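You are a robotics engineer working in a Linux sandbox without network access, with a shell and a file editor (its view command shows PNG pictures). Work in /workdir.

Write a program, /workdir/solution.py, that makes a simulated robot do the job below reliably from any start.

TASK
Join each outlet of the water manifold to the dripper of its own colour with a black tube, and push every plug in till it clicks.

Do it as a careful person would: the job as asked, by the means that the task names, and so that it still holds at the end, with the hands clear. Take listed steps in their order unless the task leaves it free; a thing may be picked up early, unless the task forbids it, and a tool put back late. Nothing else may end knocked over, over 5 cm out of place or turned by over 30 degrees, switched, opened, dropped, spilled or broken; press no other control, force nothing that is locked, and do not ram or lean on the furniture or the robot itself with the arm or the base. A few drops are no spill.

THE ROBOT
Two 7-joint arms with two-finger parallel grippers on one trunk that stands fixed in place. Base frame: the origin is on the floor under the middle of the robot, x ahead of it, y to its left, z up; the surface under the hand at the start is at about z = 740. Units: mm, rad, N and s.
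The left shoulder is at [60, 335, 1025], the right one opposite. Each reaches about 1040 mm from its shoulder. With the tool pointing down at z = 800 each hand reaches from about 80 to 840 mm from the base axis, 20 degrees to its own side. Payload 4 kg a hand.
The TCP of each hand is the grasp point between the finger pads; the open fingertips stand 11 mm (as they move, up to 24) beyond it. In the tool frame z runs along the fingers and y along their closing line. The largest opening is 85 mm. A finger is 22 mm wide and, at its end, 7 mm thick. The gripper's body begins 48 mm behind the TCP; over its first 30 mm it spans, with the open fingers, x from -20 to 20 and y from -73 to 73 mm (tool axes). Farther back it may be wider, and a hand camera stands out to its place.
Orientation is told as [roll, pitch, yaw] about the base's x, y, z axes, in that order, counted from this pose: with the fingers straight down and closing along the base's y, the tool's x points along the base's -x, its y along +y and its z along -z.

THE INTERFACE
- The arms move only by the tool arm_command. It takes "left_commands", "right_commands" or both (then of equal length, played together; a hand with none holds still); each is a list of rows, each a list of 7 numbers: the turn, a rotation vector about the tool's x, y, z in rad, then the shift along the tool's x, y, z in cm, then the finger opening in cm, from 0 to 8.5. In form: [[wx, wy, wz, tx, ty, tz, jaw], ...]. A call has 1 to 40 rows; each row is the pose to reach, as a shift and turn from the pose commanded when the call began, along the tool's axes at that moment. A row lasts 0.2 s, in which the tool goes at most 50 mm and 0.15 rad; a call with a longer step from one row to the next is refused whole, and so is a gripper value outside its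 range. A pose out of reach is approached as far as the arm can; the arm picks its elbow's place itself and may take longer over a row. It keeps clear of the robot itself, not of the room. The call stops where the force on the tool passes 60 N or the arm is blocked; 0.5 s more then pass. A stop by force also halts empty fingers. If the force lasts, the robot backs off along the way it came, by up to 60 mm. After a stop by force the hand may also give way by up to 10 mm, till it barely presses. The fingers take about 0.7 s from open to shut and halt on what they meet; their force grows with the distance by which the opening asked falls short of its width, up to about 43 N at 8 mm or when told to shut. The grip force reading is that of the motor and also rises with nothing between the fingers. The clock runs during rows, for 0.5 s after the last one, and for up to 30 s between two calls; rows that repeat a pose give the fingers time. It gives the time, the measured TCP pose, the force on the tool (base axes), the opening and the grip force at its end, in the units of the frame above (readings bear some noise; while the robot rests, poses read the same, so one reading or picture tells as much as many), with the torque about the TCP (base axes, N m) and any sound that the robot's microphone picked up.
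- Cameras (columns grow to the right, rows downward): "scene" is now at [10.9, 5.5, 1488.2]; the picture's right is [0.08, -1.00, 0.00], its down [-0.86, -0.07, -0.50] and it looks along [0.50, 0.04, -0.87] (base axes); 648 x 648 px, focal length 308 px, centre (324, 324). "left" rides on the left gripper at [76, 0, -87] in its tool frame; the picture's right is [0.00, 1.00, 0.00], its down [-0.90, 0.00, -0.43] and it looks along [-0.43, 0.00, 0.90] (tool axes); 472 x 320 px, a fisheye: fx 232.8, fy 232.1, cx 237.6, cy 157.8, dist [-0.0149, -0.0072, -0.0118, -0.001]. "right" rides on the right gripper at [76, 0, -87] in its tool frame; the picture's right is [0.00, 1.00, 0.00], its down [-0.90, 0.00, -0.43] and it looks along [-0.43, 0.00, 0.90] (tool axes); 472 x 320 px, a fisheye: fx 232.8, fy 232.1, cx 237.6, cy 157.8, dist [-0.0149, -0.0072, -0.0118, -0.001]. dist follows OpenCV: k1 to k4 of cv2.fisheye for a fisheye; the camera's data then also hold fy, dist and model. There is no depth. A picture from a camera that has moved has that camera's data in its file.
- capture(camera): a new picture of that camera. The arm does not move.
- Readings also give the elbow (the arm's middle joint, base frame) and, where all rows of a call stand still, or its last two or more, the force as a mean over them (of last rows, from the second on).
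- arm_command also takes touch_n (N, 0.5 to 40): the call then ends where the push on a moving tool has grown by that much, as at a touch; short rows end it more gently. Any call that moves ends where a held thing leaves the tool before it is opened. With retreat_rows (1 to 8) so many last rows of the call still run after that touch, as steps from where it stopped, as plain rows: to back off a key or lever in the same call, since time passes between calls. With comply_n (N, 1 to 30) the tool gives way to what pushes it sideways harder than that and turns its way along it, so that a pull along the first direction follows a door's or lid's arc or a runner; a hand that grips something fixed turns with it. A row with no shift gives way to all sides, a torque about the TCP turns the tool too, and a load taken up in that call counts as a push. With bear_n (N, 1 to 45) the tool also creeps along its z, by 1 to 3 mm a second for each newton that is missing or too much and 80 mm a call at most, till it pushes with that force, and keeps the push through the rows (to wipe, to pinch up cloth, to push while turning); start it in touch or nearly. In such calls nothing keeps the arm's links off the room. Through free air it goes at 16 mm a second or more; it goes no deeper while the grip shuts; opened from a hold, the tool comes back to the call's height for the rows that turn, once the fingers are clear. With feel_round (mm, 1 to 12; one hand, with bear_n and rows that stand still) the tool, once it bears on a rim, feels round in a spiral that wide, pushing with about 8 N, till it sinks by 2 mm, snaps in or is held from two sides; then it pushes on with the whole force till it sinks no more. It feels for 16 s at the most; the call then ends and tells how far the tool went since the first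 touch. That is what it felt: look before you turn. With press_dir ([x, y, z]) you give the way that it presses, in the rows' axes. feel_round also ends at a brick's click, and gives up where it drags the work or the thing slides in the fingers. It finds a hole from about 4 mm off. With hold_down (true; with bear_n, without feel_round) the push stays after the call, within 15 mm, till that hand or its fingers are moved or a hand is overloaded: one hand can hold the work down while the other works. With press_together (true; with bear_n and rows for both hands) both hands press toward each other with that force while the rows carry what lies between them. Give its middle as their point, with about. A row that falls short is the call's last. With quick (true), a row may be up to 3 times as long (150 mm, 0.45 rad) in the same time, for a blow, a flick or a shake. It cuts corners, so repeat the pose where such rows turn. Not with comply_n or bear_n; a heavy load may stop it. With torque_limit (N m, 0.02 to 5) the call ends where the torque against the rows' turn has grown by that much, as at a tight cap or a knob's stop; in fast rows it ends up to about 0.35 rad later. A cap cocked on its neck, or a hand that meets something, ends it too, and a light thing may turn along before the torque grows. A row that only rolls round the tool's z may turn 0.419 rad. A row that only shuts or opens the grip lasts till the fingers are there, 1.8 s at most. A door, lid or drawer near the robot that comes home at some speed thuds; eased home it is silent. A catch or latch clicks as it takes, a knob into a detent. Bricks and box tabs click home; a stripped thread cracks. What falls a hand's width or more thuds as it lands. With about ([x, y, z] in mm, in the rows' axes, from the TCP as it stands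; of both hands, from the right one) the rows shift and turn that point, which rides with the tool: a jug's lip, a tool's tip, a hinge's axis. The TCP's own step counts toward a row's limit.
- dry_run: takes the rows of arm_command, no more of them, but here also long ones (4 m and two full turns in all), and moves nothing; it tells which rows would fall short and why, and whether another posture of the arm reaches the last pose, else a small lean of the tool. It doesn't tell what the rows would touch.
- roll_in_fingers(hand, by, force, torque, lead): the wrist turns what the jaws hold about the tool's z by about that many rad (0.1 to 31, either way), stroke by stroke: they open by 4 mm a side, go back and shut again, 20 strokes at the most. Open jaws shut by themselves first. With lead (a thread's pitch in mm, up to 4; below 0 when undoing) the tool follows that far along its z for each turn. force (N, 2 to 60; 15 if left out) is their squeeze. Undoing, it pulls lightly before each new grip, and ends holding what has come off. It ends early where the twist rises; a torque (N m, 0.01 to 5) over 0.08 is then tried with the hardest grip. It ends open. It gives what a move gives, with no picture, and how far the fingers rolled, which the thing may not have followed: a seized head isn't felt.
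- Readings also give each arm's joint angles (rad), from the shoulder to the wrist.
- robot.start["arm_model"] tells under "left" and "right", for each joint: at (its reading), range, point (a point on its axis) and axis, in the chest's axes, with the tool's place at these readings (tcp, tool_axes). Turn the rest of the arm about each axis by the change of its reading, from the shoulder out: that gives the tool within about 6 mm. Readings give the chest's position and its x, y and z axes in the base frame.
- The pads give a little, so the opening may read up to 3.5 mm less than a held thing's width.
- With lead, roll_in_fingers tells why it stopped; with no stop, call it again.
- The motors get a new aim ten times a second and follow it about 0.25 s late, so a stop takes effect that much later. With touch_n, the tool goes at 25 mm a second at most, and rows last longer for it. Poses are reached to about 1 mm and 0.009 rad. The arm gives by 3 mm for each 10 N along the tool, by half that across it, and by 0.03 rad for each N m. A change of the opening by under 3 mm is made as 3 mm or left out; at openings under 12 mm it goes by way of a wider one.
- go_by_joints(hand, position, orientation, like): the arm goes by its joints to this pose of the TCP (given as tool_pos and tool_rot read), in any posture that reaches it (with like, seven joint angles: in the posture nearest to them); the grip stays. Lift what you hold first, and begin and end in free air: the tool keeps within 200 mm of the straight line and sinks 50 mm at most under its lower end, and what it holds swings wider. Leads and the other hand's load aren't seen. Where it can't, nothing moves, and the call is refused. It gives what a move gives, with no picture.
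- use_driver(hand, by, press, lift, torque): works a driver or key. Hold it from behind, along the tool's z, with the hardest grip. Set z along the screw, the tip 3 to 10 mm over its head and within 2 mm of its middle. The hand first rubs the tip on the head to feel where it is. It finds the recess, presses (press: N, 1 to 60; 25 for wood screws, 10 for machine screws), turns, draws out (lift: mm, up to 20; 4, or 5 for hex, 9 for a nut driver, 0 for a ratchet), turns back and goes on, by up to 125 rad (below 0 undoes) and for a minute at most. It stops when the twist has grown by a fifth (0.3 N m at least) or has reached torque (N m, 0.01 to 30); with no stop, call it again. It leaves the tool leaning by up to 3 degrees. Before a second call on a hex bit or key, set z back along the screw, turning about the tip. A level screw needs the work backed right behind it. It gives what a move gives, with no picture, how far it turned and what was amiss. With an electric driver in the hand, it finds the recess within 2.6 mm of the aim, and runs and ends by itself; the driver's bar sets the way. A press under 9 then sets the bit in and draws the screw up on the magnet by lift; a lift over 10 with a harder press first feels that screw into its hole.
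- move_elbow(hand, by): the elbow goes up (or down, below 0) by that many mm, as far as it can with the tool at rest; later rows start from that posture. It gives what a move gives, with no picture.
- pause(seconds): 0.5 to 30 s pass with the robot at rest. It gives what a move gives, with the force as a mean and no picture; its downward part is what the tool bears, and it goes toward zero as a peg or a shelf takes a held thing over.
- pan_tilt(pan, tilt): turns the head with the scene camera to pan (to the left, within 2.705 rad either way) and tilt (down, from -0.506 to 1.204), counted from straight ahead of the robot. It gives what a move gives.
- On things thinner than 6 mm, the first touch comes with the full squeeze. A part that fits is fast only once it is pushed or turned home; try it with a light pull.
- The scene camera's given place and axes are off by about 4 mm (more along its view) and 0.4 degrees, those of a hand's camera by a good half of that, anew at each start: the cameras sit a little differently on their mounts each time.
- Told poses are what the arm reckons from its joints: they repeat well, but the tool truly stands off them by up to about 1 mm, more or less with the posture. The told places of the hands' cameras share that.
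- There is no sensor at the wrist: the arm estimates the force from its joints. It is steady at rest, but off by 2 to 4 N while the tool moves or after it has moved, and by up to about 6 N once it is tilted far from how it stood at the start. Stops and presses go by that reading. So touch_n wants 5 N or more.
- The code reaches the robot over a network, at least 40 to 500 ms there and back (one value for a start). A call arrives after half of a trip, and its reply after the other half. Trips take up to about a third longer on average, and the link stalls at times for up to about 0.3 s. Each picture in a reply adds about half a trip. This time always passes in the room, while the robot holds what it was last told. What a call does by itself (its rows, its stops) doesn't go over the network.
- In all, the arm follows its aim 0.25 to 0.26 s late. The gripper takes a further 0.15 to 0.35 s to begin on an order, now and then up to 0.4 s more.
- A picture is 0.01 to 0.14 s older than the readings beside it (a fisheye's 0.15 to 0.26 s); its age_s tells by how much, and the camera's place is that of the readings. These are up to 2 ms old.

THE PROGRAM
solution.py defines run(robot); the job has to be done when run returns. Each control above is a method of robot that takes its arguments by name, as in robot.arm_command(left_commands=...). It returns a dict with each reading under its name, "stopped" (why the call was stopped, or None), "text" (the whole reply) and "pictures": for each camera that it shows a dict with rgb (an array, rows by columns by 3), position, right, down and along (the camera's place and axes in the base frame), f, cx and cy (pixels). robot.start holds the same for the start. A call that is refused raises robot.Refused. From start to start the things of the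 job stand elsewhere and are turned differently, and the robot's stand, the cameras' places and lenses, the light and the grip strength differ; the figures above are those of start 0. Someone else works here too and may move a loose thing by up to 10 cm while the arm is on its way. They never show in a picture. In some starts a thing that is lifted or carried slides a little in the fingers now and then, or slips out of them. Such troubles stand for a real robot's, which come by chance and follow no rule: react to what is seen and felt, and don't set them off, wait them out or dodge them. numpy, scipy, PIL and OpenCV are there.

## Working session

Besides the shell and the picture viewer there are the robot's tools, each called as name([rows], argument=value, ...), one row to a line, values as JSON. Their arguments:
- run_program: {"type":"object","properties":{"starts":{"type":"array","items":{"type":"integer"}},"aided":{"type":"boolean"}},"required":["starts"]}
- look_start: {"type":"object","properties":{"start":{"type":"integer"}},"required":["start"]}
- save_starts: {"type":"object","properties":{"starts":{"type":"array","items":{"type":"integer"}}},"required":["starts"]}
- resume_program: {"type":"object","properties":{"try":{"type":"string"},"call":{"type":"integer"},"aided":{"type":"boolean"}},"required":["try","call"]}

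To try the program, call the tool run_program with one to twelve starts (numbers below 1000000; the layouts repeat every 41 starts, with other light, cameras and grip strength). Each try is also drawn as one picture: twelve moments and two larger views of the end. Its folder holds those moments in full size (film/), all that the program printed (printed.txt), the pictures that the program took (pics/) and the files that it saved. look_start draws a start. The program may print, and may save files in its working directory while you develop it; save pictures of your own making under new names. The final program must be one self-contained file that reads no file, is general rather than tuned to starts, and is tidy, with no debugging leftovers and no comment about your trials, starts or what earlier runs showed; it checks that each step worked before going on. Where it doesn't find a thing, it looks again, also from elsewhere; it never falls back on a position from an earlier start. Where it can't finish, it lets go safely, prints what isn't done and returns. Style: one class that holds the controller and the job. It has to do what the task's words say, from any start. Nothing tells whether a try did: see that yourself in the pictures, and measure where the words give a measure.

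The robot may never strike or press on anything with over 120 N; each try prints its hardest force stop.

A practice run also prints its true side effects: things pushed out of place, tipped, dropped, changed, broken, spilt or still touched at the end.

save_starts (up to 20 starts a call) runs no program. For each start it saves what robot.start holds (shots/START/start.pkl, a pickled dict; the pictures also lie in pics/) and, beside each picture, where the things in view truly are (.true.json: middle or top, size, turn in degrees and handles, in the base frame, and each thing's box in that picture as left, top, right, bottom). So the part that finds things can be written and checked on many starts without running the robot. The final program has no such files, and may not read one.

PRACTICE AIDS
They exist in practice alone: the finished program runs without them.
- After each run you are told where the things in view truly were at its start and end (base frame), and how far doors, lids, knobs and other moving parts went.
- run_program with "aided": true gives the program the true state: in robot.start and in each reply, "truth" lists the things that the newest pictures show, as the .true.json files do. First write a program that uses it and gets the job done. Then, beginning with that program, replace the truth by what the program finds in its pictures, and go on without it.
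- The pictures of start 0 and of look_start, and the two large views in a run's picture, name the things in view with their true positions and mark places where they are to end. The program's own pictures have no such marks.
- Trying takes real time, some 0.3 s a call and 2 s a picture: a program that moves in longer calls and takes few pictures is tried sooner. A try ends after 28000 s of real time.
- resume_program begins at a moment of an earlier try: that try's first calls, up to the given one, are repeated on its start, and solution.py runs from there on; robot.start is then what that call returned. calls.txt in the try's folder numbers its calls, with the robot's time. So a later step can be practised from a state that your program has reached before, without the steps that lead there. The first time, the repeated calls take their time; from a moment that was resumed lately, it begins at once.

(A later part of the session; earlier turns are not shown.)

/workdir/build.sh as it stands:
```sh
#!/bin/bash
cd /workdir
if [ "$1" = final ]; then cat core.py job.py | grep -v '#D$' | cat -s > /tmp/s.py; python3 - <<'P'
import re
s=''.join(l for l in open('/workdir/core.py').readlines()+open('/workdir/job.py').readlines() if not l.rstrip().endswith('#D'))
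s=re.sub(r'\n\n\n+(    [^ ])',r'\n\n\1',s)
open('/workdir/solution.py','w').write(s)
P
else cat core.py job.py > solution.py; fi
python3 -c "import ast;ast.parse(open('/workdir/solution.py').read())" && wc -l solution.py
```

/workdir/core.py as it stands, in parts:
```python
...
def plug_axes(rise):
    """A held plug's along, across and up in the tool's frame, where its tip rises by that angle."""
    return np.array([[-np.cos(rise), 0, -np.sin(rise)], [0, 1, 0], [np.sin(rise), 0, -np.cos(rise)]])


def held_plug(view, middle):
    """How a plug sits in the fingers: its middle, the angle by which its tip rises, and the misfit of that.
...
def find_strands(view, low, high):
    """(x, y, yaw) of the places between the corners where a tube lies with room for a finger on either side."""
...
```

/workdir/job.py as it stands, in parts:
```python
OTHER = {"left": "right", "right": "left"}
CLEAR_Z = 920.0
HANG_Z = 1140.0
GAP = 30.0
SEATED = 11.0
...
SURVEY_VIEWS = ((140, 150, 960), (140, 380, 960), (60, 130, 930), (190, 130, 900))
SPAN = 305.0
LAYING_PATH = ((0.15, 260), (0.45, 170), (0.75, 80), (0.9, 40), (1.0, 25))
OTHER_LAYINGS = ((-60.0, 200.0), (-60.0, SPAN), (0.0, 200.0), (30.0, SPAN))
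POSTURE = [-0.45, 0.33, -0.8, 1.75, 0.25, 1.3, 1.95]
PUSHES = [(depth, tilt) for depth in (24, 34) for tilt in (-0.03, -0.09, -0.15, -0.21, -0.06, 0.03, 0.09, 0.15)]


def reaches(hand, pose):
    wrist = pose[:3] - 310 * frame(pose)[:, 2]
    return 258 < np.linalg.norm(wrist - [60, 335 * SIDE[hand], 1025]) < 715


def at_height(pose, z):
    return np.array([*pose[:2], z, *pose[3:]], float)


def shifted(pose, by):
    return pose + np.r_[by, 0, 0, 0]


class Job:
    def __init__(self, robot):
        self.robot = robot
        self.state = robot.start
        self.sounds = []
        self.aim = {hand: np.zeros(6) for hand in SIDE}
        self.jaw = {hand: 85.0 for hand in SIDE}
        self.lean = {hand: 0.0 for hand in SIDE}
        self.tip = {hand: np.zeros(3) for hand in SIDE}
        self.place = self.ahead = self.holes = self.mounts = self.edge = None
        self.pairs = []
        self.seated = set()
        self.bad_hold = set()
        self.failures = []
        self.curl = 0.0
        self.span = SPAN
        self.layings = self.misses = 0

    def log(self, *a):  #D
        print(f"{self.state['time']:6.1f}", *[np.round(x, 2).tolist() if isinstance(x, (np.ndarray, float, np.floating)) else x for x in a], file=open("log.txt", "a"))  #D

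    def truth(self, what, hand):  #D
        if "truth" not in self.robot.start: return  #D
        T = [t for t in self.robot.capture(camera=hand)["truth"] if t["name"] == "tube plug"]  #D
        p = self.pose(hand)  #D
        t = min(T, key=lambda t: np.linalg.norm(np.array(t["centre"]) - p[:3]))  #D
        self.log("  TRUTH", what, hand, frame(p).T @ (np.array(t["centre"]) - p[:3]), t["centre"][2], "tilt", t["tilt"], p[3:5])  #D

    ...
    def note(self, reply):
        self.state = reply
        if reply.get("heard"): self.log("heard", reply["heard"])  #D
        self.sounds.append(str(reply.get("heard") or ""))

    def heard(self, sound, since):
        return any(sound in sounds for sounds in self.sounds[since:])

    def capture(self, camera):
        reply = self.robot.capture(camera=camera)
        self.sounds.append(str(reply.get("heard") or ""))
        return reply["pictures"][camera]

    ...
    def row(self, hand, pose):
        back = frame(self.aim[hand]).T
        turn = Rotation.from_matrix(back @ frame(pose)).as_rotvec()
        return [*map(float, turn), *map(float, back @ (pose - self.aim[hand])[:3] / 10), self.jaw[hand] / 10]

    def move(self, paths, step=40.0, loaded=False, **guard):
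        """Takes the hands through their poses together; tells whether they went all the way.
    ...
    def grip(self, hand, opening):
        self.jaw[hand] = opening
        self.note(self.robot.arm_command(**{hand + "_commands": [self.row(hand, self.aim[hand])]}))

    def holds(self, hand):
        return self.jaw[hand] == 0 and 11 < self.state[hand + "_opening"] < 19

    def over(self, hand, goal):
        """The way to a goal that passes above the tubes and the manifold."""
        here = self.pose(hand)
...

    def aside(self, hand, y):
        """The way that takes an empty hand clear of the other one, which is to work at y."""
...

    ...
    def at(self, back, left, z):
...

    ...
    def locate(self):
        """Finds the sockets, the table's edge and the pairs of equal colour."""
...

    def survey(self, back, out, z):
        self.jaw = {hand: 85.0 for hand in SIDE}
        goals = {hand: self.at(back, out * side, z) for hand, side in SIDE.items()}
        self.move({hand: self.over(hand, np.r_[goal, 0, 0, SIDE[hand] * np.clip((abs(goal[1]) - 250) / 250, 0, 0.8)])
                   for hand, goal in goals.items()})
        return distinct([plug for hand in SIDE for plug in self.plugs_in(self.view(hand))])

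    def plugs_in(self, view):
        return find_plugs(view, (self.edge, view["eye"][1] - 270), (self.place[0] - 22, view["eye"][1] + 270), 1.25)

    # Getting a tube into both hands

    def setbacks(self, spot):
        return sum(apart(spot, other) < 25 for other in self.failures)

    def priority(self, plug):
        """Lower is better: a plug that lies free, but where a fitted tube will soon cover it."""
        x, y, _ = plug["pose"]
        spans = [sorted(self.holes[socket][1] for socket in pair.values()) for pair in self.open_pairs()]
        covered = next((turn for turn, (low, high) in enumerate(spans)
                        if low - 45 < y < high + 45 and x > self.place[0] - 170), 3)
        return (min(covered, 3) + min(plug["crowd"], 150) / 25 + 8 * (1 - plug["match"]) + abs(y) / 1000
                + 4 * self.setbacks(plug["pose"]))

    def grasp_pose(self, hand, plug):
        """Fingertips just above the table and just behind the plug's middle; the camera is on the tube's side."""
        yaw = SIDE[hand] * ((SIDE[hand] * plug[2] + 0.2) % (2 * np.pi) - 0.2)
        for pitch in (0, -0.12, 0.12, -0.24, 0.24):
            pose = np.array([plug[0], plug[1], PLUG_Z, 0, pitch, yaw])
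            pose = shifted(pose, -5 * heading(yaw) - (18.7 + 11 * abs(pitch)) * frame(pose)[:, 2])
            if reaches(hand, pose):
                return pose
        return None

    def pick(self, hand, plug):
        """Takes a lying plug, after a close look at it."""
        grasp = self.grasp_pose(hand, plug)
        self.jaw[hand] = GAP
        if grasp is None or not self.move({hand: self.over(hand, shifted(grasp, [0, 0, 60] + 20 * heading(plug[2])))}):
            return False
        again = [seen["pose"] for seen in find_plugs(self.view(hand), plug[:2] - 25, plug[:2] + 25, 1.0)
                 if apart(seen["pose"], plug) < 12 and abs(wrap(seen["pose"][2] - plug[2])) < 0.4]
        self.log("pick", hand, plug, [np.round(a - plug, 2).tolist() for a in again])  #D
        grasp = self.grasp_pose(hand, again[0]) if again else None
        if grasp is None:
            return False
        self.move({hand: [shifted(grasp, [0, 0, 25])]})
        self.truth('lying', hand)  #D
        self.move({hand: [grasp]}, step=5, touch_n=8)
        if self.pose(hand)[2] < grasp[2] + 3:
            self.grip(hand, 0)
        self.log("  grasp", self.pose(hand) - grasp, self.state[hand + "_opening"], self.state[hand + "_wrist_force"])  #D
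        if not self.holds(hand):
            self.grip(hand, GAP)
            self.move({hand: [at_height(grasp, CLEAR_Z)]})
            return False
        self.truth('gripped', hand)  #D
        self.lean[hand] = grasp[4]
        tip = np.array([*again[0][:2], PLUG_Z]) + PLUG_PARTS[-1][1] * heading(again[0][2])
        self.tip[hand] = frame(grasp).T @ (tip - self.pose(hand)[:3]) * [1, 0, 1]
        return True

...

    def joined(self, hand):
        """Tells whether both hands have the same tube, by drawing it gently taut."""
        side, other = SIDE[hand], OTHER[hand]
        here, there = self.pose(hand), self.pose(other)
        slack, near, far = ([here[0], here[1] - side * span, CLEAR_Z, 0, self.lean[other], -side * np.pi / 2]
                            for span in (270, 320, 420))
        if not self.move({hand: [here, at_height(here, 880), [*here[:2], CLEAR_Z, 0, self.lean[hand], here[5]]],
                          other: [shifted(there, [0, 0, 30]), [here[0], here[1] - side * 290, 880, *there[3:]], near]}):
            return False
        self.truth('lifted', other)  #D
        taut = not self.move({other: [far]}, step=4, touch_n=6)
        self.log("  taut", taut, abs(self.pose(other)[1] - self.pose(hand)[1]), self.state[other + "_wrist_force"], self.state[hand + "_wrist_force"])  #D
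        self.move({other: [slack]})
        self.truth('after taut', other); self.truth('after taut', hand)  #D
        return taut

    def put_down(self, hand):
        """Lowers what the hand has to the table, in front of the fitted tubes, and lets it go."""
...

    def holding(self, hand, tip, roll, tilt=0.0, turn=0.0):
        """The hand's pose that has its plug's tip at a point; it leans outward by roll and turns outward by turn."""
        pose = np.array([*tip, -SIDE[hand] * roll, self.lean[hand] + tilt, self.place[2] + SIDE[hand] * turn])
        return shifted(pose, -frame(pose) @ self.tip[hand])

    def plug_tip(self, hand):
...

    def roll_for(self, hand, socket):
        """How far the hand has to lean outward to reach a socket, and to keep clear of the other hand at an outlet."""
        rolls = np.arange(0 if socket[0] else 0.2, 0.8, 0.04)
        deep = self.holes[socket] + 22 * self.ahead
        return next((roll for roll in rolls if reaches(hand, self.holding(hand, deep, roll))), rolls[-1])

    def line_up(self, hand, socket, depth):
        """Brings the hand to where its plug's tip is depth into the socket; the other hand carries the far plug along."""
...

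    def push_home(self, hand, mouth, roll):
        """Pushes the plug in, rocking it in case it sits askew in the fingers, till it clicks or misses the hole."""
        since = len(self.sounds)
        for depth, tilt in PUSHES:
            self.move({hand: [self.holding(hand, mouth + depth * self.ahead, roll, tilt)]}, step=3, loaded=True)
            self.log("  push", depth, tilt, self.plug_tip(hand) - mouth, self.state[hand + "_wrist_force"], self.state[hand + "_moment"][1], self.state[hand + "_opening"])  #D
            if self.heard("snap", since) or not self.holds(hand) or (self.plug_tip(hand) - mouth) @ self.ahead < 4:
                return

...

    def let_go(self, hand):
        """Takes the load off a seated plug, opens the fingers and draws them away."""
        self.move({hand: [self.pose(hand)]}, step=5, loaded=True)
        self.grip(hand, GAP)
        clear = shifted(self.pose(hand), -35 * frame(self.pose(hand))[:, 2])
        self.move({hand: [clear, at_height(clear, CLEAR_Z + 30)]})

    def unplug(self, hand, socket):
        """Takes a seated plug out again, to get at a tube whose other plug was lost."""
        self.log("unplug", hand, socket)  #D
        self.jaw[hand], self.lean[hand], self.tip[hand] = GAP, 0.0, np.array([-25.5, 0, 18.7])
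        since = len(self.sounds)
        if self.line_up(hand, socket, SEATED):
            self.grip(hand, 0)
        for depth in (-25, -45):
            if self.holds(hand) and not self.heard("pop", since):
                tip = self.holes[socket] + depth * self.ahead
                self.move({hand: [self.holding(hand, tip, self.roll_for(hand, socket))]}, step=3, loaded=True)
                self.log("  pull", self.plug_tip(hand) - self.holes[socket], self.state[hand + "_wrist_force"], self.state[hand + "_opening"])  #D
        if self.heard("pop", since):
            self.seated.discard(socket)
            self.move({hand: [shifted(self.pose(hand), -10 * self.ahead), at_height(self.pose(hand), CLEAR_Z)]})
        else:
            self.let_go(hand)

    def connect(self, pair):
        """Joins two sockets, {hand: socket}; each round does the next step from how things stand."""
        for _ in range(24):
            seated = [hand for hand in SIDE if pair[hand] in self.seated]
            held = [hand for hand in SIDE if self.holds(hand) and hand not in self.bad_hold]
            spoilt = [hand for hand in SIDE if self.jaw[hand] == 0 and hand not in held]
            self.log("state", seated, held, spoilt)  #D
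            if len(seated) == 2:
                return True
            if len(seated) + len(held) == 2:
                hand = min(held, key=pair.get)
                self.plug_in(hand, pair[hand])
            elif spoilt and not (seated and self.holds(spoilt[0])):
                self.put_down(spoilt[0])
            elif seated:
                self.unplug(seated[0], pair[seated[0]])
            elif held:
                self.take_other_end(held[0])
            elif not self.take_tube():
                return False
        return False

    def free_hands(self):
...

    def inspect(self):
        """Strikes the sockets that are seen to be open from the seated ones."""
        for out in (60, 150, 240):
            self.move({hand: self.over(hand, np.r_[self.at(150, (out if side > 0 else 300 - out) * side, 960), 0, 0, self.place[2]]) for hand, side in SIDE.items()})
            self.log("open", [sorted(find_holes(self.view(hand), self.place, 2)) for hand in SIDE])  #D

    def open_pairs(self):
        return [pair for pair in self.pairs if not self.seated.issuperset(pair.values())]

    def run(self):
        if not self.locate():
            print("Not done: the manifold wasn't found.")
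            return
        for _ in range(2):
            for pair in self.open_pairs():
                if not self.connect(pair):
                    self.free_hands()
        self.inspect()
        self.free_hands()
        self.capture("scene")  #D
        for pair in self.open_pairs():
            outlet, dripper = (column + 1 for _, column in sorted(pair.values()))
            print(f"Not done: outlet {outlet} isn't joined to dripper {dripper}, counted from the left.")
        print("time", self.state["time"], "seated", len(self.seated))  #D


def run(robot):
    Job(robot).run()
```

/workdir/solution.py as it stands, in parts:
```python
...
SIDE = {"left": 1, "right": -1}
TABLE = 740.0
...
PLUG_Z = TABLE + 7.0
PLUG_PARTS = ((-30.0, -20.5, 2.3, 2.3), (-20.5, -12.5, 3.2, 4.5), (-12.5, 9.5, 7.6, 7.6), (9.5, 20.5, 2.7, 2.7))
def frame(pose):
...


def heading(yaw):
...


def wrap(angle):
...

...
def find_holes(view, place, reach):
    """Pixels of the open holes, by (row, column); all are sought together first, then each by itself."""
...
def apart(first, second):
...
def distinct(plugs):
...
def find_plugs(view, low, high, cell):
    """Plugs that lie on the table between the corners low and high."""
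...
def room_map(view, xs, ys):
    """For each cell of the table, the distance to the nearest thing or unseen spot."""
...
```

```bash
cd /workdir && cat exp.py; cat t_held.py; cat lg.sh; ls
```

```text
def comb(j, hand, x=420, z=1120):
    side, other = SIDE[hand], OTHER[hand]
    j.jaw[other] = 16.0
    hold = np.array([x, side * 18.7, z, 0, -np.pi / 2, side * 1.5 * np.pi])
    fork = np.array([x, side * 5, z - 28, 0, np.pi / 2, -side * np.pi / 2])
    ok = j.move({hand: [np.r_[x, side * 150, z, 0, 0, side * 1.5 * np.pi], hold],
                 other: [np.r_[x, -side * 250, z - 28, 0, 0, fork[5]], shifted(fork, [0, -side * 150, 0])]})
    j.log("posed", ok, j.state[hand + "_joint angles"], j.state[other + "_joint angles"])
    j.capture("scene"); j.capture(other)
    ok = j.move({other: [shifted(fork, [0, -side * 45, 0])]})
    j.capture(other)
    ok = j.move({other: [fork]}, step=5, touch_n=10)
    j.log("forked", ok, j.pose(other) - fork, j.state[other + "_wrist_force"])
    j.capture("scene"); j.capture(other)
    j.grip(other, 7)
    j.log("gripped", j.state[other + "_opening"], j.state[other + "_finger_force"])
    for k in range(1, 8):
        ok = j.move({hand: [shifted(hold, [0, -side * 6 * k, 30 * k])], other: [shifted(fork, [0, side * 6 * k, -30 * k])]}, step=5, touch_n=18)
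        j.log("pull", k, ok, np.linalg.norm(j.pose(hand)[:3] - j.pose(other)[:3]), j.state[other + "_wrist_force"], j.state[hand + "_wrist_force"], j.state[other + "_opening"])
        j.capture("scene"); j.capture(other)
        if not ok: break
    j.grip(other, 50)
    j.move({other: [shifted(j.pose(other), [0, -side * 150, 0])]})
    j.capture("scene"); j.capture(other)


def run(robot):
    j = Job(robot)
    hand = "left" if robot.start["left_opening"] < 20 else "right"
    j.jaw[hand] = 0
    for h in SIDE: j.aim[h][5] = SIDE[h] * np.pi / 2; j.aim[h] = j.pose(h)
    j.note(robot.pan_tilt(pan=0, tilt=0.8))
    comb(j, hand)
    print(open("log.txt").read())
import pickle,sys,time
from lib import *
exec(open('core.py').read())
D=pickle.load(open('held.pkl','rb'))
for a in sys.argv[1:]:
  UP,HW=map(int,a.split(','))
  E=[];t0=time.time()
  for f,w,v,c,t in D:
    if w=='lined up': continue
    m,r,q=held_plug(v,np.array([-5,0,18.7]))
    tipz=m[2]-20.5*np.sin(r); tz=c[2]-20.5*np.sin(np.radians(t))
    E.append([m[0]-c[0],m[2]-c[2],np.degrees(r)-t,tipz-tz,q])
    if len(sys.argv)==2: print(f[9:],w,c,t,np.array([m[0],m[2],np.degrees(r),q]))
  E=np.array(E)
  print(a,np.median(E,0),np.percentile(np.abs(E-np.median(E,0)),80,axis=0),np.abs(E).max(0),(time.time()-t0)/len(E))
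#!/bin/bash
# usage: lg.sh run t0 t1  : compact log
awk -v a=${2:-0} -v b=${3:-99999} '$1+0>=a && $1+0<=b' runs/$1/log.txt | grep -v -E "heard snap| home | open " | sed -E 's/\[-?[0-9.]+(, -?[0-9.]+){6}\]$//; s/stopped in row ([0-9]+) \((left|right) hand\): the force on the tool changed by.{0,12}/touch@\1/; s/, /,/g' | cut -c1-${4:-170}
base.py
build.sh
cal.pkl
core.py
core_v1.py
exp.py
fix.json
held.pkl
held.py
job.py
job_v1.py
lg.sh
lib.py
mc.py
mk.sh
mont.py
mt.py
pics
runs
shots
solution.py
start0
t_cal.py
t_dims.py
t_fix.py
t_held.py
t_held_data.py
t_misc.py
t_plug.py
t_rough.py
t_str.py
v
```

```bash
cd /workdir && grep -h " grasp " runs/019_start*/log.txt | sed -E 's/.*\] ([0-9.]+) \[.*/\1/' | sort -n | uniq -c | tr '\n' ';'; echo; for s in 0 3 4 5 24; do echo == $s; grep -h " open " runs/019_start$s/log.txt; cat runs/019_start$s/printed.txt | tail -4; done; ./lg.sh 019_start0 0 200 150
```

```text
     56 14.8;     17 14.9;     12 15.1;      4 15.2;      1 15.5;     18 15.6;      3 15.7;      5 16.0;      1 29.5;      7 29.6;     11 29.7;     48 30.0;      2 30.1;     18 30.4;     15 30.5;
== 0
 773.4 open [[], []]
 775.8 open [[], []]
 778.1 open [[], []]
time 786.3 seated 12
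== 3
2958.1 open [[(0, 5), (1, 3)], [(0, 5), (1, 5)]]
2960.5 open [[(0, 5), (1, 5)], [(0, 4), (0, 5), (1, 3), (1, 5)]]
2962.8 open [[(0, 5), (1, 5)], [(1, 3), (1, 5)]]
Not done: outlet 5 isn't joined to dripper 6, counted from the left.
Not done: outlet 6 isn't joined to dripper 4, counted from the left.
time 2971.2 seated 8
== 4
4690.0 open [[(0, 2), (1, 2)], [(0, 0), (0, 2), (1, 4)]]
4692.7 open [[(0, 0), (0, 2), (1, 2)], [(0, 0), (1, 4)]]
4695.5 open [[(0, 0), (0, 2)], [(0, 0), (0, 2), (1, 2), (1, 4)]]
Not done: outlet 3 isn't joined to dripper 5, counted from the left.
Not done: outlet 1 isn't joined to dripper 3, counted from the left.
time 4703.2 seated 8
== 5
2282.7 open [[(1, 2)], [(0, 0)]]
2284.8 open [[(0, 0), (1, 2)], [(0, 0)]]
2286.8 open [[], [(0, 0), (1, 2)]]
Not done: outlet 1 isn't joined to dripper 3, counted from the left.
time 2292.7 seated 10
== 24
2154.2 open [[(0, 5), (1, 3)], [(0, 5)]]
2156.3 open [[(0, 5)], [(0, 5), (1, 3)]]
2158.2 open [[(0, 5)], [(1, 3)]]
Not done: outlet 6 isn't joined to dripper 4, counted from the left.
time 2166.3 seated 10
  16.2 place [554.96,-4.86,0.0] 45 [10,9,8,8,5,5]
  16.2 edge 280.96 pairs [[(1,0),(0,1)],[(1,1),(0,3)],[(1,3),(0,5)],[(0,4),(1,5)],[(0,2),(1,4)],[(0,0),(1,2)]]
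  16.2 state [] [] []
  23.4 survey [(451,-168,2.3),(418,-65,1.2),(347,163,3.4),(352,-246,3.5),(488,284,3.5),(364,-286,3.5),(400,-28,1.3),(471,245,3.5),(463,66,0.4),(356,20
  38.0 pick left [463.17,65.69,3.52] [[-0.17,1.76,-0.0]]
  42.9   grasp [0.75,0.18,-0.3,0.0,-0.0,0.0] 14.8 [1.6,0.6,-0.3]
  63.0 state [] ['left'] []
  69.5 spot [335.96,60.0] 57.95 curl -30.0
  83.4 landed [([333.26,56.91,4.38],0.0,0.4),([472.52,245.16,2.74],0.0,2.1),([357.76,203.63,2.9],0.0,2.1),([489.54,282.83,2.74],0.0,2.4)]
  90.3 pick right [333.26,56.91,4.38] [[-0.73,-1.54,-0.01]]
  95.2   grasp [-0.11,0.12,-0.2,0.0,0.01,-0.0] 15.1 [-0.3,-0.7,0.6]
 101.6   short right [366.9,-38.54,920.12,-0.0,-0.0,-1.57] [0.1,26.64,0.18,-0.0,0.0,0.0] touch@18[0.2,2.0,-2.4] 
 101.6   taut True 375.5 [0.2,2.0,-2.4] [1.9,-2.9,-2.6]
 103.1 state [] ['left','right'] []
 103.1 line up right (0,1) [521.32,105.44,792.93,0.2,0.0,0.0]
 114.1   push 24 -0.03 [8.04,0.86,-5.22] [-20.5,-5.0,-2.3] 0.45 14.8
 115.1   push 24 -0.09 [8.5,1.1,-4.63] [-20.3,-4.5,0.0] 0.61 14.8
 116.2   push 24 -0.15 [8.77,0.69,-3.19] [-20.8,-8.0,2.1] 0.59 14.8
 117.2   push 24 -0.21 [8.88,0.62,-2.08] [-21.6,-8.0,4.4] 0.48 14.8
 118.5   push 24 -0.06 [9.91,0.59,-2.75] [-19.7,-5.0,0.8] 0.15 14.8
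 119.5   push 24 0.03 [10.33,0.58,-3.69] [-17.3,-3.7,-0.8] 0.38 14.8
 120.5   push 24 0.09 [10.34,0.6,-4.34] [-19.0,-4.8,-1.2] 0.26 14.8
 121.6   push 24 0.15 [10.32,0.99,-5.38] [-19.9,-4.2,-3.3] 0.08 14.8
 123.0   push 34 -0.03 [14.01,0.73,-4.02] [-25.6,-7.5,4.5] 0.79 14.8
 128.0 state ['right'] ['left'] []
 132.0 line up left (1,0) [590.57,185.16,863.2,0.0,0.0,0.0]
 141.2   push 24 -0.03 [11.07,0.4,-1.45] [-25.8,3.9,3.3] 0.2 14.8
 145.3 state ['left','right'] [] []
 145.3 state [] [] []
 150.0 survey [(451,-168,1.2),(418,-65,0.2),(346,164,3.4),(488,284,3.5),(400,-28,0.3),(352,-246,3.5),(363,-286,3.6),(356,204,3.5),(471,245,7.2),(437,-
 163.6 pick right [418.41,-65.3,3.59] [[0.12,0.09,0.01]]
 168.5   grasp [0.39,0.09,-0.2,-0.0,0.0,0.0] 14.8 [0.5,-0.8,0.0]
 186.8 state [] ['right'] []
 193.3 spot [405.96,-10.0] 81.29 curl -30.0
```

```bash
cd /workdir && cp job.py job_v1b.py && python3 - <<'P'
s=open('job.py').read()
def rep(a,b,n=1):
    global s
    assert s.count(a)==n,(a,s.count(a))
    s=s.replace(a,b)
def between(a,b,new):
    global s
    i=s.index(a); j=s.index(b,i)
    s=s[:i]+new+s[j:]

between('OTHER_LAYINGS =','\n\ndef reaches','''POSTURE = [-0.45, 0.33, -0.8, 1.75, 0.25, 1.3, 1.95]
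GRASPED = np.array([-5.0, 0.0, 18.7])
GAUGING = ((0.35, np.pi / 2), (0.35, 2.0), (0.1, 2.0), (0.5, 1.3))
PUSHES = ((24, -0.03), (33, -0.03), (33, -0.09), (33, 0.03), (33, -0.15), (33, 0.09), (42, -0.03), (42, -0.12), (42, 0.06))
''')
rep('''        self.tip = {hand: np.zeros(3) for hand in SIDE}
''','''        self.middle = {hand: GRASPED for hand in SIDE}
''')
rep('''        self.curl = 0.0
        self.span = SPAN
        self.layings = self.misses = 0
''','''        self.lying = []
        self.curl = 0.0
        self.layings = 0
''')
rep('''        if reply.get("heard"): self.log("heard", reply["heard"])  #D
''','''        if reply.get("heard"): self.log("heard", reply["heard"])  #D
        if reply["time"] > self.robot.start["time"] + 1900: raise SystemExit("time cap")  #D
''')
rep('11 < self.state[hand + "_opening"] < 19','12 < self.state[hand + "_opening"] < 18')
between('    def survey(','    # Getting a tube','''    def survey(self, back, out, z):
        self.jaw = {hand: 85.0 for hand in SIDE}
        goals = {hand: self.at(back, out * side, z) for hand, side in SIDE.items()}
        self.move({hand: self.over(hand, np.r_[goal, 0, 0, SIDE[hand] * np.clip((abs(goal[1]) - 250) / 250, 0, 0.8)])
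                   for hand, goal in goals.items()})
        return [self.view(hand) for hand in SIDE]

    def table_in(self, view):
        return (self.edge, view["eye"][1] - 270), (self.place[0] - 22, view["eye"][1] + 270)

    def plugs_in(self, view):
        return find_plugs(view, *self.table_in(view), 1.25)

''')
between('    def priority(','        return (min(covered','''    def under(self, pair, spot, margin):
        """Tells whether the tube of a pair hangs over a spot once it is fitted."""
        low, high = sorted(self.holes[socket][1] for socket in pair.values())
        return low - margin < spot[1] < high + margin and spot[0] > self.place[0] - 170

    def priority(self, plug):
        """Lower is better: a plug that lies free, but where a fitted tube will soon cover it."""
        spot = plug["pose"]
        covered = next((turn for turn, pair in enumerate(self.open_pairs()) if self.under(pair, spot, 45)), 3)
''')
rep('''abs(y) / 1000
                + 4 * self.setbacks(plug["pose"]))''','''abs(spot[1]) / 1000
                + 4 * self.setbacks(spot))''')
rep("pose = shifted(pose, -5 * heading(yaw) - (18.7 + 11 * abs(pitch)) * frame(pose)[:, 2])",
    "pose = shifted(pose, GRASPED[0] * heading(yaw) - (GRASPED[2] + 11 * abs(pitch)) * frame(pose)[:, 2])")
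between("        self.move({hand: [shifted(grasp, [0, 0, 25])]})","    def joined(",'''        self.close_on(hand, grasp)
        if not self.holds(hand):
            self.grip(hand, GAP)
            self.move({hand: [at_height(grasp, CLEAR_Z)]})
            return False
        self.lean[hand] = grasp[4]
        self.middle[hand] = frame(grasp).T @ (np.r_[again[0][:2], PLUG_Z] - self.pose(hand)[:3]) * [1, 0, 1]
        return True

    def close_on(self, hand, grasp):
        """Lowers the fingers to the table and shuts them, unless they land on something."""
        self.move({hand: [shifted(grasp, [0, 0, 25])]})
        self.move({hand: [grasp]}, step=5, touch_n=8)
        if self.pose(hand)[2] < grasp[2] + 3:
            self.grip(hand, 0)
        self.log("  grasp", self.pose(hand) - grasp, self.state[hand + "_opening"], self.state[hand + "_wrist_force"])  #D

    def nearer_hand(self, spot):
        """The hand to work at a spot; the other one is taken out of its way."""
        hand = "left" if spot[1] > 0 else "right"
        self.move({OTHER[hand]: self.aside(OTHER[hand], spot[1])})
        return hand

    def take_tube(self):
        """Takes one plug of a loose tube, or parts the tubes where none can be taken; tells whether any was seen."""
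        views, self.lying = [], []
        for place in SURVEY_VIEWS:
            views += self.survey(*place)
            self.lying = distinct(self.lying + [plug for view in views[-2:] for plug in self.plugs_in(view)])
            if any(not self.setbacks(plug["pose"]) for plug in self.lying):
                break
        self.log("survey", [(*np.round(p["pose"][:2]).astype(int).tolist(), round(float(self.priority(p)), 1)) for p in self.lying])  #D
        if not self.lying:
            return self.spread(views, self.at(150, 0, TABLE))
        plug = min(self.lying, key=self.priority)["pose"]
        self.failures.append(plug)
        if self.setbacks(plug) % 2 == 0:
            self.spread(views, plug)
            return True
        hand = self.nearer_hand(plug)
        if self.pick(hand, plug):
            across = [(other["pose"] - plug)[:2] @ heading(plug[2] + np.pi / 2)[:2] for other in self.lying
                      if 25 < apart(other["pose"], plug) < 60]
            self.curl, self.layings = -SIDE[hand] * 30.0 * np.sign(sum(np.sign(across))), 0
            if self.draw_out(hand):
                self.failures.pop()
            elif self.holds(hand):
                self.bad_hold.add(hand)
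        return True

    def spread(self, views, spot):
        """Lifts a tube by a free stretch near a spot and lays it down elsewhere; tells whether there was one."""
        fitted = [pair for pair in self.pairs if pair not in self.open_pairs()]
        strands = [strand for view in views for strand in find_strands(view, *self.table_in(view))
                   if strand[0] > self.edge + 15 and not any(self.under(pair, strand, 60) for pair in fitted)]
        if not strands:
            return False
        strand = min(strands, key=lambda strand: abs(apart(strand, spot) - 70) + 100 * self.setbacks(strand))
        self.log("spread", spot, strand, len(strands))  #D
        self.failures.append(strand)
        hand = self.nearer_hand(strand)
        pinch = np.array([*strand[:2], TABLE + 23.5, 0, 0, strand[2] - (np.pi if hand == "right" else 0)])
        self.jaw[hand], self.lean[hand], self.curl = 24.0, 0.0, 0.0
        if self.move({hand: self.over(hand, shifted(pinch, [0, 0, 25]))}):
            self.close_on(hand, pinch)
        if self.jaw[hand] == 0 and self.state[hand + "_opening"] > 1 and self.draw_out(hand):
            self.lay_out(hand)
        self.capture("scene")  #D
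        self.put_down(hand)
        return True

    def hanging(self, hand, y):
        return np.array([self.edge + 110, y, HANG_Z, 0, self.lean[hand], SIDE[hand] * np.pi / 2])

    def draw_out(self, hand):
        """Draws the held tube out from among the others till it hangs; one that is hooked goes round the manifold's foot."""
        side, start = SIDE[hand], self.pose(hand)
        foot = self.place[1] + np.copysign(FEET, start[1] - self.place[1])
        first = np.sign(start[1] - foot)
        for way in (0, first, -first):
            if way:
                self.log("hooked", way)  #D
                self.capture("scene")  #D
                self.move({OTHER[hand]: self.aside(OTHER[hand], foot + way * 400)})
                self.move({hand: [[self.place[0] - back, foot + way * out, 790, 0, self.lean[hand], side * np.pi - way * np.pi / 2]
                                  for back, out in UNHOOKING]}, touch_n=12)
                self.capture("scene")  #D
            here = self.pose(hand)
            front = np.array([min(here[0], max(self.edge + 40, 330)), here[1], max(here[2], 840), 0, *here[4:]])
            if self.move({hand: [shifted(here, [0, 0, 35]), front, self.hanging(hand, here[1])]}, touch_n=10):
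                return True
            if self.state[hand + "_opening"] < 1:
                break
        return False

    def laying_path(self, hand, spot):
        """The way of a hand that lowers a hanging tube and lays it along the table's edge, its far plug at spot."""
        side, x = SIDE[hand], max(spot[0] - self.curl, self.edge + 45)
        path = [np.array([x, spot[1] + side * out * SPAN, 785 + up, 0, self.lean[hand], side * np.pi / 2]) for out, up in LAYING_PATH]
        return [at_height(path[0], HANG_Z), *path]

    def laying_spot(self, hand, view):
        side = SIDE[hand]
        xs, ys = np.arange(self.edge - 20, self.place[0] - 30, 2.0), np.arange(-400, 400, 2.0)
        room = np.minimum(room_map(view, xs, ys), xs[:, None] - self.edge)

        def merit(spot):
            track = room[np.searchsorted(xs, spot[0]), np.abs(ys - spot[1] + side * 15) < 50]
            return (min(track.min(), 70) + track.mean() / 10 - abs(spot[1]) / 25 - 25 * self.setbacks(spot)
                    - 100 * sum(not reaches(hand, pose) for pose in self.laying_path(hand, spot)))

        spot = max((np.array([self.edge + inward, side * y]) for inward in range(55, 130, 10)
                    for y in range(-220, 160, 10)), key=merit)
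        self.log("spot", spot, merit(spot), "curl", self.curl)  #D
        return spot

    def lay_out(self, hand):
        """Lays the held tube out on a free part of the table, and has the other hand look down at its far end."""
        side, other = SIDE[hand], OTHER[hand]
        self.jaw[other] = 85.0
        if not (self.move({hand: [self.hanging(hand, side * y) for y in (max(side * self.pose(hand)[1], 0), 330)]}, step=30)
                and self.move({other: self.over(other, np.array([self.place[0] - 140, -side * 70, 960, 0, 0, 0]))})):
            return False
        view = self.view(other)
        spot = self.laying_spot(hand, view)
        self.lying = distinct(self.plugs_in(view) + [plug for plug in self.lying if side * plug["pose"][1] > 150])
        self.failures.append(spot)
        lookout = np.array([self.place[0] - 140, spot[1] - side * 50, 960, 0, 0, -side * 0.2])
        return (self.move({other: self.over(other, lookout - side * np.array([0, 270, 0, 0, 0, 0.7]))})
                and self.move({hand: self.laying_path(hand, spot)}, step=25) and self.move({other: [lookout]}))

    def far_plug(self, hand):
        """The plug at the far end of the laid tube, if it is seen with room for the other hand."""
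        here = self.pose(hand)

        def doubt(plug):
            span, yaw = apart(plug["pose"], here), plug["pose"][2]
            lay_there = any(apart(old["pose"], plug["pose"]) < 6 and abs(wrap(old["pose"][2] - yaw)) < 0.2 for old in self.lying)
            return (abs(span - SPAN) / 200 + abs(wrap(yaw + here[5])) / 2 + 8 * (1 - plug["match"])
                    + 3 * (lay_there or not 235 < span < 350))

        self.capture("scene")  #D
        plugs = self.plugs_in(self.view(OTHER[hand]))
        self.log("landed", [(np.round(p["pose"], 2).tolist(), p["crowd"], round(float(doubt(p)), 1)) for p in plugs if doubt(p) < 5])  #D
        return min((plug for plug in plugs if doubt(plug) < 3), key=doubt, default=None)

    def take_other_end(self, hand):
        """Lays the held tube out and takes its far plug with the other hand; a tube that stays curled is combed."""
        other = OTHER[hand]
        self.layings += 1
        plug = self.far_plug(hand) if self.lay_out(hand) else None
        if plug is not None:
            self.curl = plug["pose"][0] - self.pose(hand)[0]
            if plug["crowd"] < 50 * self.layings and self.pick(other, plug["pose"]):
                if self.joined(hand):
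                    self.failures.pop()
                else:
                    self.bad_hold.add(other)
                return
        if self.layings >= 6:
            self.bad_hold.add(hand)
        elif self.holds(hand) and (plug is None or self.layings == 3):
            self.comb(hand)

    def comb(self, hand):
        """Straightens the hanging tube by drawing it through the other hand's nearly shut fingers."""
        side, other = SIDE[hand], OTHER[hand]
        x, z = max(self.edge + 110, 400), HANG_Z + 40
        hold = np.array([x, side * self.middle[hand][2], z, 0, self.lean[hand] - np.pi / 2, side * 1.5 * np.pi])
        fork = np.array([x, side * 5, z - 28, 0, np.pi / 2, -side * np.pi / 2])
        ready = [np.array([x, side * 150, z, 0, 0, hold[5]]), np.array([x, -side * 250, fork[2], 0, 0, fork[5]])]
        self.jaw[other], self.curl = 16.0, 0.0
        self.log("comb")  #D
        if (self.move({hand: [at_height(self.pose(hand), HANG_Z), ready[0]], other: [at_height(self.pose(other), 1000), ready[1]]})
                and self.move({hand: [hold], other: [shifted(fork, [0, -side * 150, 0])]})
                and self.move({other: [shifted(fork, [0, -side * 45, 0])]})
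                and self.move({other: [fork]}, step=5, touch_n=10)):
            self.grip(other, 7)
            self.capture("scene"); self.capture(other)  #D
            strokes = [np.array([0, -side * inward, up]) / 2 for inward, up in COMBING]
            self.move({hand: [shifted(hold, stroke) for stroke in strokes],
                       other: [shifted(fork, -stroke) for stroke in strokes]}, step=5, touch_n=18)
            self.log("  combed", self.state[other + "_wrist_force"], self.state[other + "_opening"], self.state[hand + "_opening"])  #D
            self.capture("scene"); self.capture(other)  #D
        self.grip(other, 50)
        self.move({other: [shifted(self.pose(other), [0, -side * 180, 0])]})
        self.move({hand: [ready[0]], other: [ready[1]]})

''')
rep('''LAYING_PATH =''','''FEET = 152.0
UNHOOKING = ((160, 200), (70, 240), (70, 400))
COMBING = ((35, 25), (110, 290))
LAYING_PATH =''')
rep("        self.truth('lifted', other)  #D\n","")
rep("        self.truth('after taut', other); self.truth('after taut', hand)  #D\n","")
between("    def holding(","    def roll_for(",'''    def tip(self, hand):
        return self.middle[hand] + PLUG_PARTS[-1][1] * plug_axes(self.lean[hand])[0]

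    def holding(self, hand, tip, roll, tilt=0.0, turn=0.0):
        """The hand's pose that has its plug's tip at a point; it leans outward by roll and turns outward by turn."""
        pose = np.array([*tip, -SIDE[hand] * roll, self.lean[hand] + tilt, self.place[2] + SIDE[hand] * turn])
        return shifted(pose, -frame(pose) @ self.tip(hand))

    def offset(self, hand, point):
        """How far the held plug's tip is from a point."""
        return self.pose(hand)[:3] + frame(self.pose(hand)) @ self.tip(hand) - point

    def gauge(self, hand, far):
        """Looks at how the plug sits in the fingers, within the tube's reach of the socket for its far end."""
        side, other = SIDE[hand], OTHER[hand]
        x, y = self.place[0] - 140, self.holes[far][1] + side * 190
        if not self.holds(other):
            self.move({other: self.aside(other, y)})
        for pitch, yaw in GAUGING:
            paths = {hand: [[x, y, CLEAR_Z - 20, 0, pitch, side * yaw]]}
            if self.holds(other):
                paths[other] = [[x, y - side * 260, CLEAR_Z - 20, 0, self.lean[other], -side * np.pi / 2]]
            self.move(paths)
            if not self.holds(hand):
                return
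            view, axes = self.view(hand), frame(self.pose(hand))
            view.update(eye=(view["eye"] - self.pose(hand)[:3]) @ axes, axes=view["axes"] @ axes)
            middle, rise, misfit = held_plug(view, self.middle[hand])
            self.log("  gauge", hand, middle, rise, misfit); self.truth("gauged", hand)  #D
            if misfit < 25:
                self.middle[hand], self.lean[hand] = middle, rise
                return

''')
between("    def push_home(","    def let_go(",'''    def insert(self, hand, socket):
        """Eases the lined-up plug into the hole and pushes it, rocking a little; tells whether it clicked."""
        mouth, roll = self.holes[socket] + [0, 0, 0.8], self.roll_for(hand, socket)
        since = len(self.sounds)

        def push(depth, tilt=0.0):
            self.move({hand: [self.holding(hand, mouth + depth * self.ahead, roll, tilt)]}, step=3, loaded=True)
            self.log("  push", depth, tilt, self.offset(hand, mouth), self.state[hand + "_wrist_force"], self.state[hand + "_moment"][1], self.state[hand + "_opening"])  #D

        def depth():
            return self.offset(hand, mouth) @ self.ahead

        push(7)
        if self.holds(hand) and depth() < 3.5:
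            push(-3)
            self.note(self.robot.arm_command(**{hand + "_commands": [self.row(hand, self.aim[hand])] * 2}, bear_n=14,
                                             feel_round=7, press_dir=(frame(self.aim[hand]).T @ self.ahead).tolist()))
            self.aim[hand] = self.pose(hand)
            self.log("  feel", self.offset(hand, mouth), self.pose(hand)[3:], self.state[hand + "_wrist_force"], self.state["stopped"])  #D
            mouth = mouth + self.offset(hand, mouth) - depth() * self.ahead
        for aim in PUSHES:
            if self.holds(hand) and not self.heard("snap", since) and 3 < depth() < SEATED + 3:
                push(*aim)
        return self.heard("snap", since)

    def plug_in(self, hand, pair):
        """Pushes the held plug in till it clicks and lets go of it; a hold that doesn't allow that is marked as bad."""
        for _ in range(3):
            self.gauge(hand, pair[OTHER[hand]])
            if not (self.holds(hand) and -0.45 < self.lean[hand] < 0.25):
                break
            if self.line_up(hand, pair[hand], -8) and self.insert(hand, pair[hand]):
                self.seated.add(pair[hand])
                self.let_go(hand)
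                self.capture("scene")  #D
                return
            self.capture(hand); self.capture("scene")  #D
            self.move({hand: [shifted(self.pose(hand), -25 * self.ahead)]}, step=4, loaded=True)
            self.move({hand: [at_height(self.pose(hand), CLEAR_Z)]})
        self.bad_hold.add(hand)

''')
rep("self.jaw[hand], self.lean[hand], self.tip[hand] = GAP, 0.0, np.array([-25.5, 0, 18.7])","self.jaw[hand], self.lean[hand], self.middle[hand] = GAP, 0.0, GRASPED")
rep("self.plug_tip(hand) - self.holes[socket]","self.offset(hand, self.holes[socket])")
rep('''            self.seated.discard(socket)
''','''            self.seated.discard(socket)
            self.layings = 0
''')
rep('''                hand = min(held, key=pair.get)
                self.plug_in(hand, pair[hand])
''','''                self.plug_in(min(held, key=pair.get), pair)
''')
between("    def inspect(","\n\ndef run(robot)",'''    def inspect(self):
        """Strikes the sockets that are seen to be open from the seated ones."""
        sightings = []
        for out in (60, 150, 240):
            self.move({hand: self.over(hand, np.r_[self.at(150, left, 960), 0, 0, self.place[2]])
                       for hand, left in zip(SIDE, (out, out - 300))})
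            sightings += [socket for hand in SIDE for socket in find_holes(self.view(hand), self.place, 2)]
        self.log("open", sorted(sightings))  #D
        self.seated -= {socket for socket in sightings if sightings.count(socket) > 1}

    def open_pairs(self):
        return [pair for pair in self.pairs if not self.seated.issuperset(pair.values())]

    def work(self):
        if not self.locate():
            return
        for _ in range(3):
            for pair in self.open_pairs():
                if not self.connect(pair):
                    self.free_hands()
            self.inspect()
            if not self.open_pairs():
                return

    def run(self):
        for step in (self.work, self.free_hands):
            try:
                step()
            except self.robot.Refused as reason:
                print("The robot refused a move:", reason)
        self.capture("scene")  #D
        if not self.pairs:
            print("Not done: the manifold wasn't found.")
        for pair in self.open_pairs():
            outlet, dripper = (column + 1 for _, column in sorted(pair.values()))
            print(f"Not done: outlet {outlet} isn't joined to dripper {dripper}, counted from the left.")
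        print("time", self.state["time"], "seated", len(self.seated))  #D
''')
open('job.py','w').write(s)
P
./build.sh; python3 -m pyflakes solution.py 2>/dev/null | head; grep -n "self.tip\[\|plug_tip\|self.span\|misses" job.py
```

```text
1012 solution.py
```

```bash
cd /workdir && python3 - <<'P'
s=open('job.py').read()
def rep(a,b,n=1):
    global s
    assert s.count(a)==n,(a,s.count(a))
    s=s.replace(a,b)
rep('''        self.lying = distinct(self.plugs_in(view) + [plug for plug in self.lying if side * plug["pose"][1] > 150])
''','''        self.lying += self.plugs_in(view)
''')
rep('''            if self.state[hand + "_opening"] < 1:
                break
''','''            if not self.state["stopped"] or self.state[hand + "_opening"] < 1:
                break
''')
rep('''            if len(seated) == 2:
                return True
''','''            if len(seated) == 2 or self.state["time"] > PATIENCE:
                return len(seated) == 2
''')
rep('''FEET =''','''PATIENCE = 6000.0
FEET =''')
open('job.py','w').write(s)
P
./build.sh
```

```text
1013 solution.py
```

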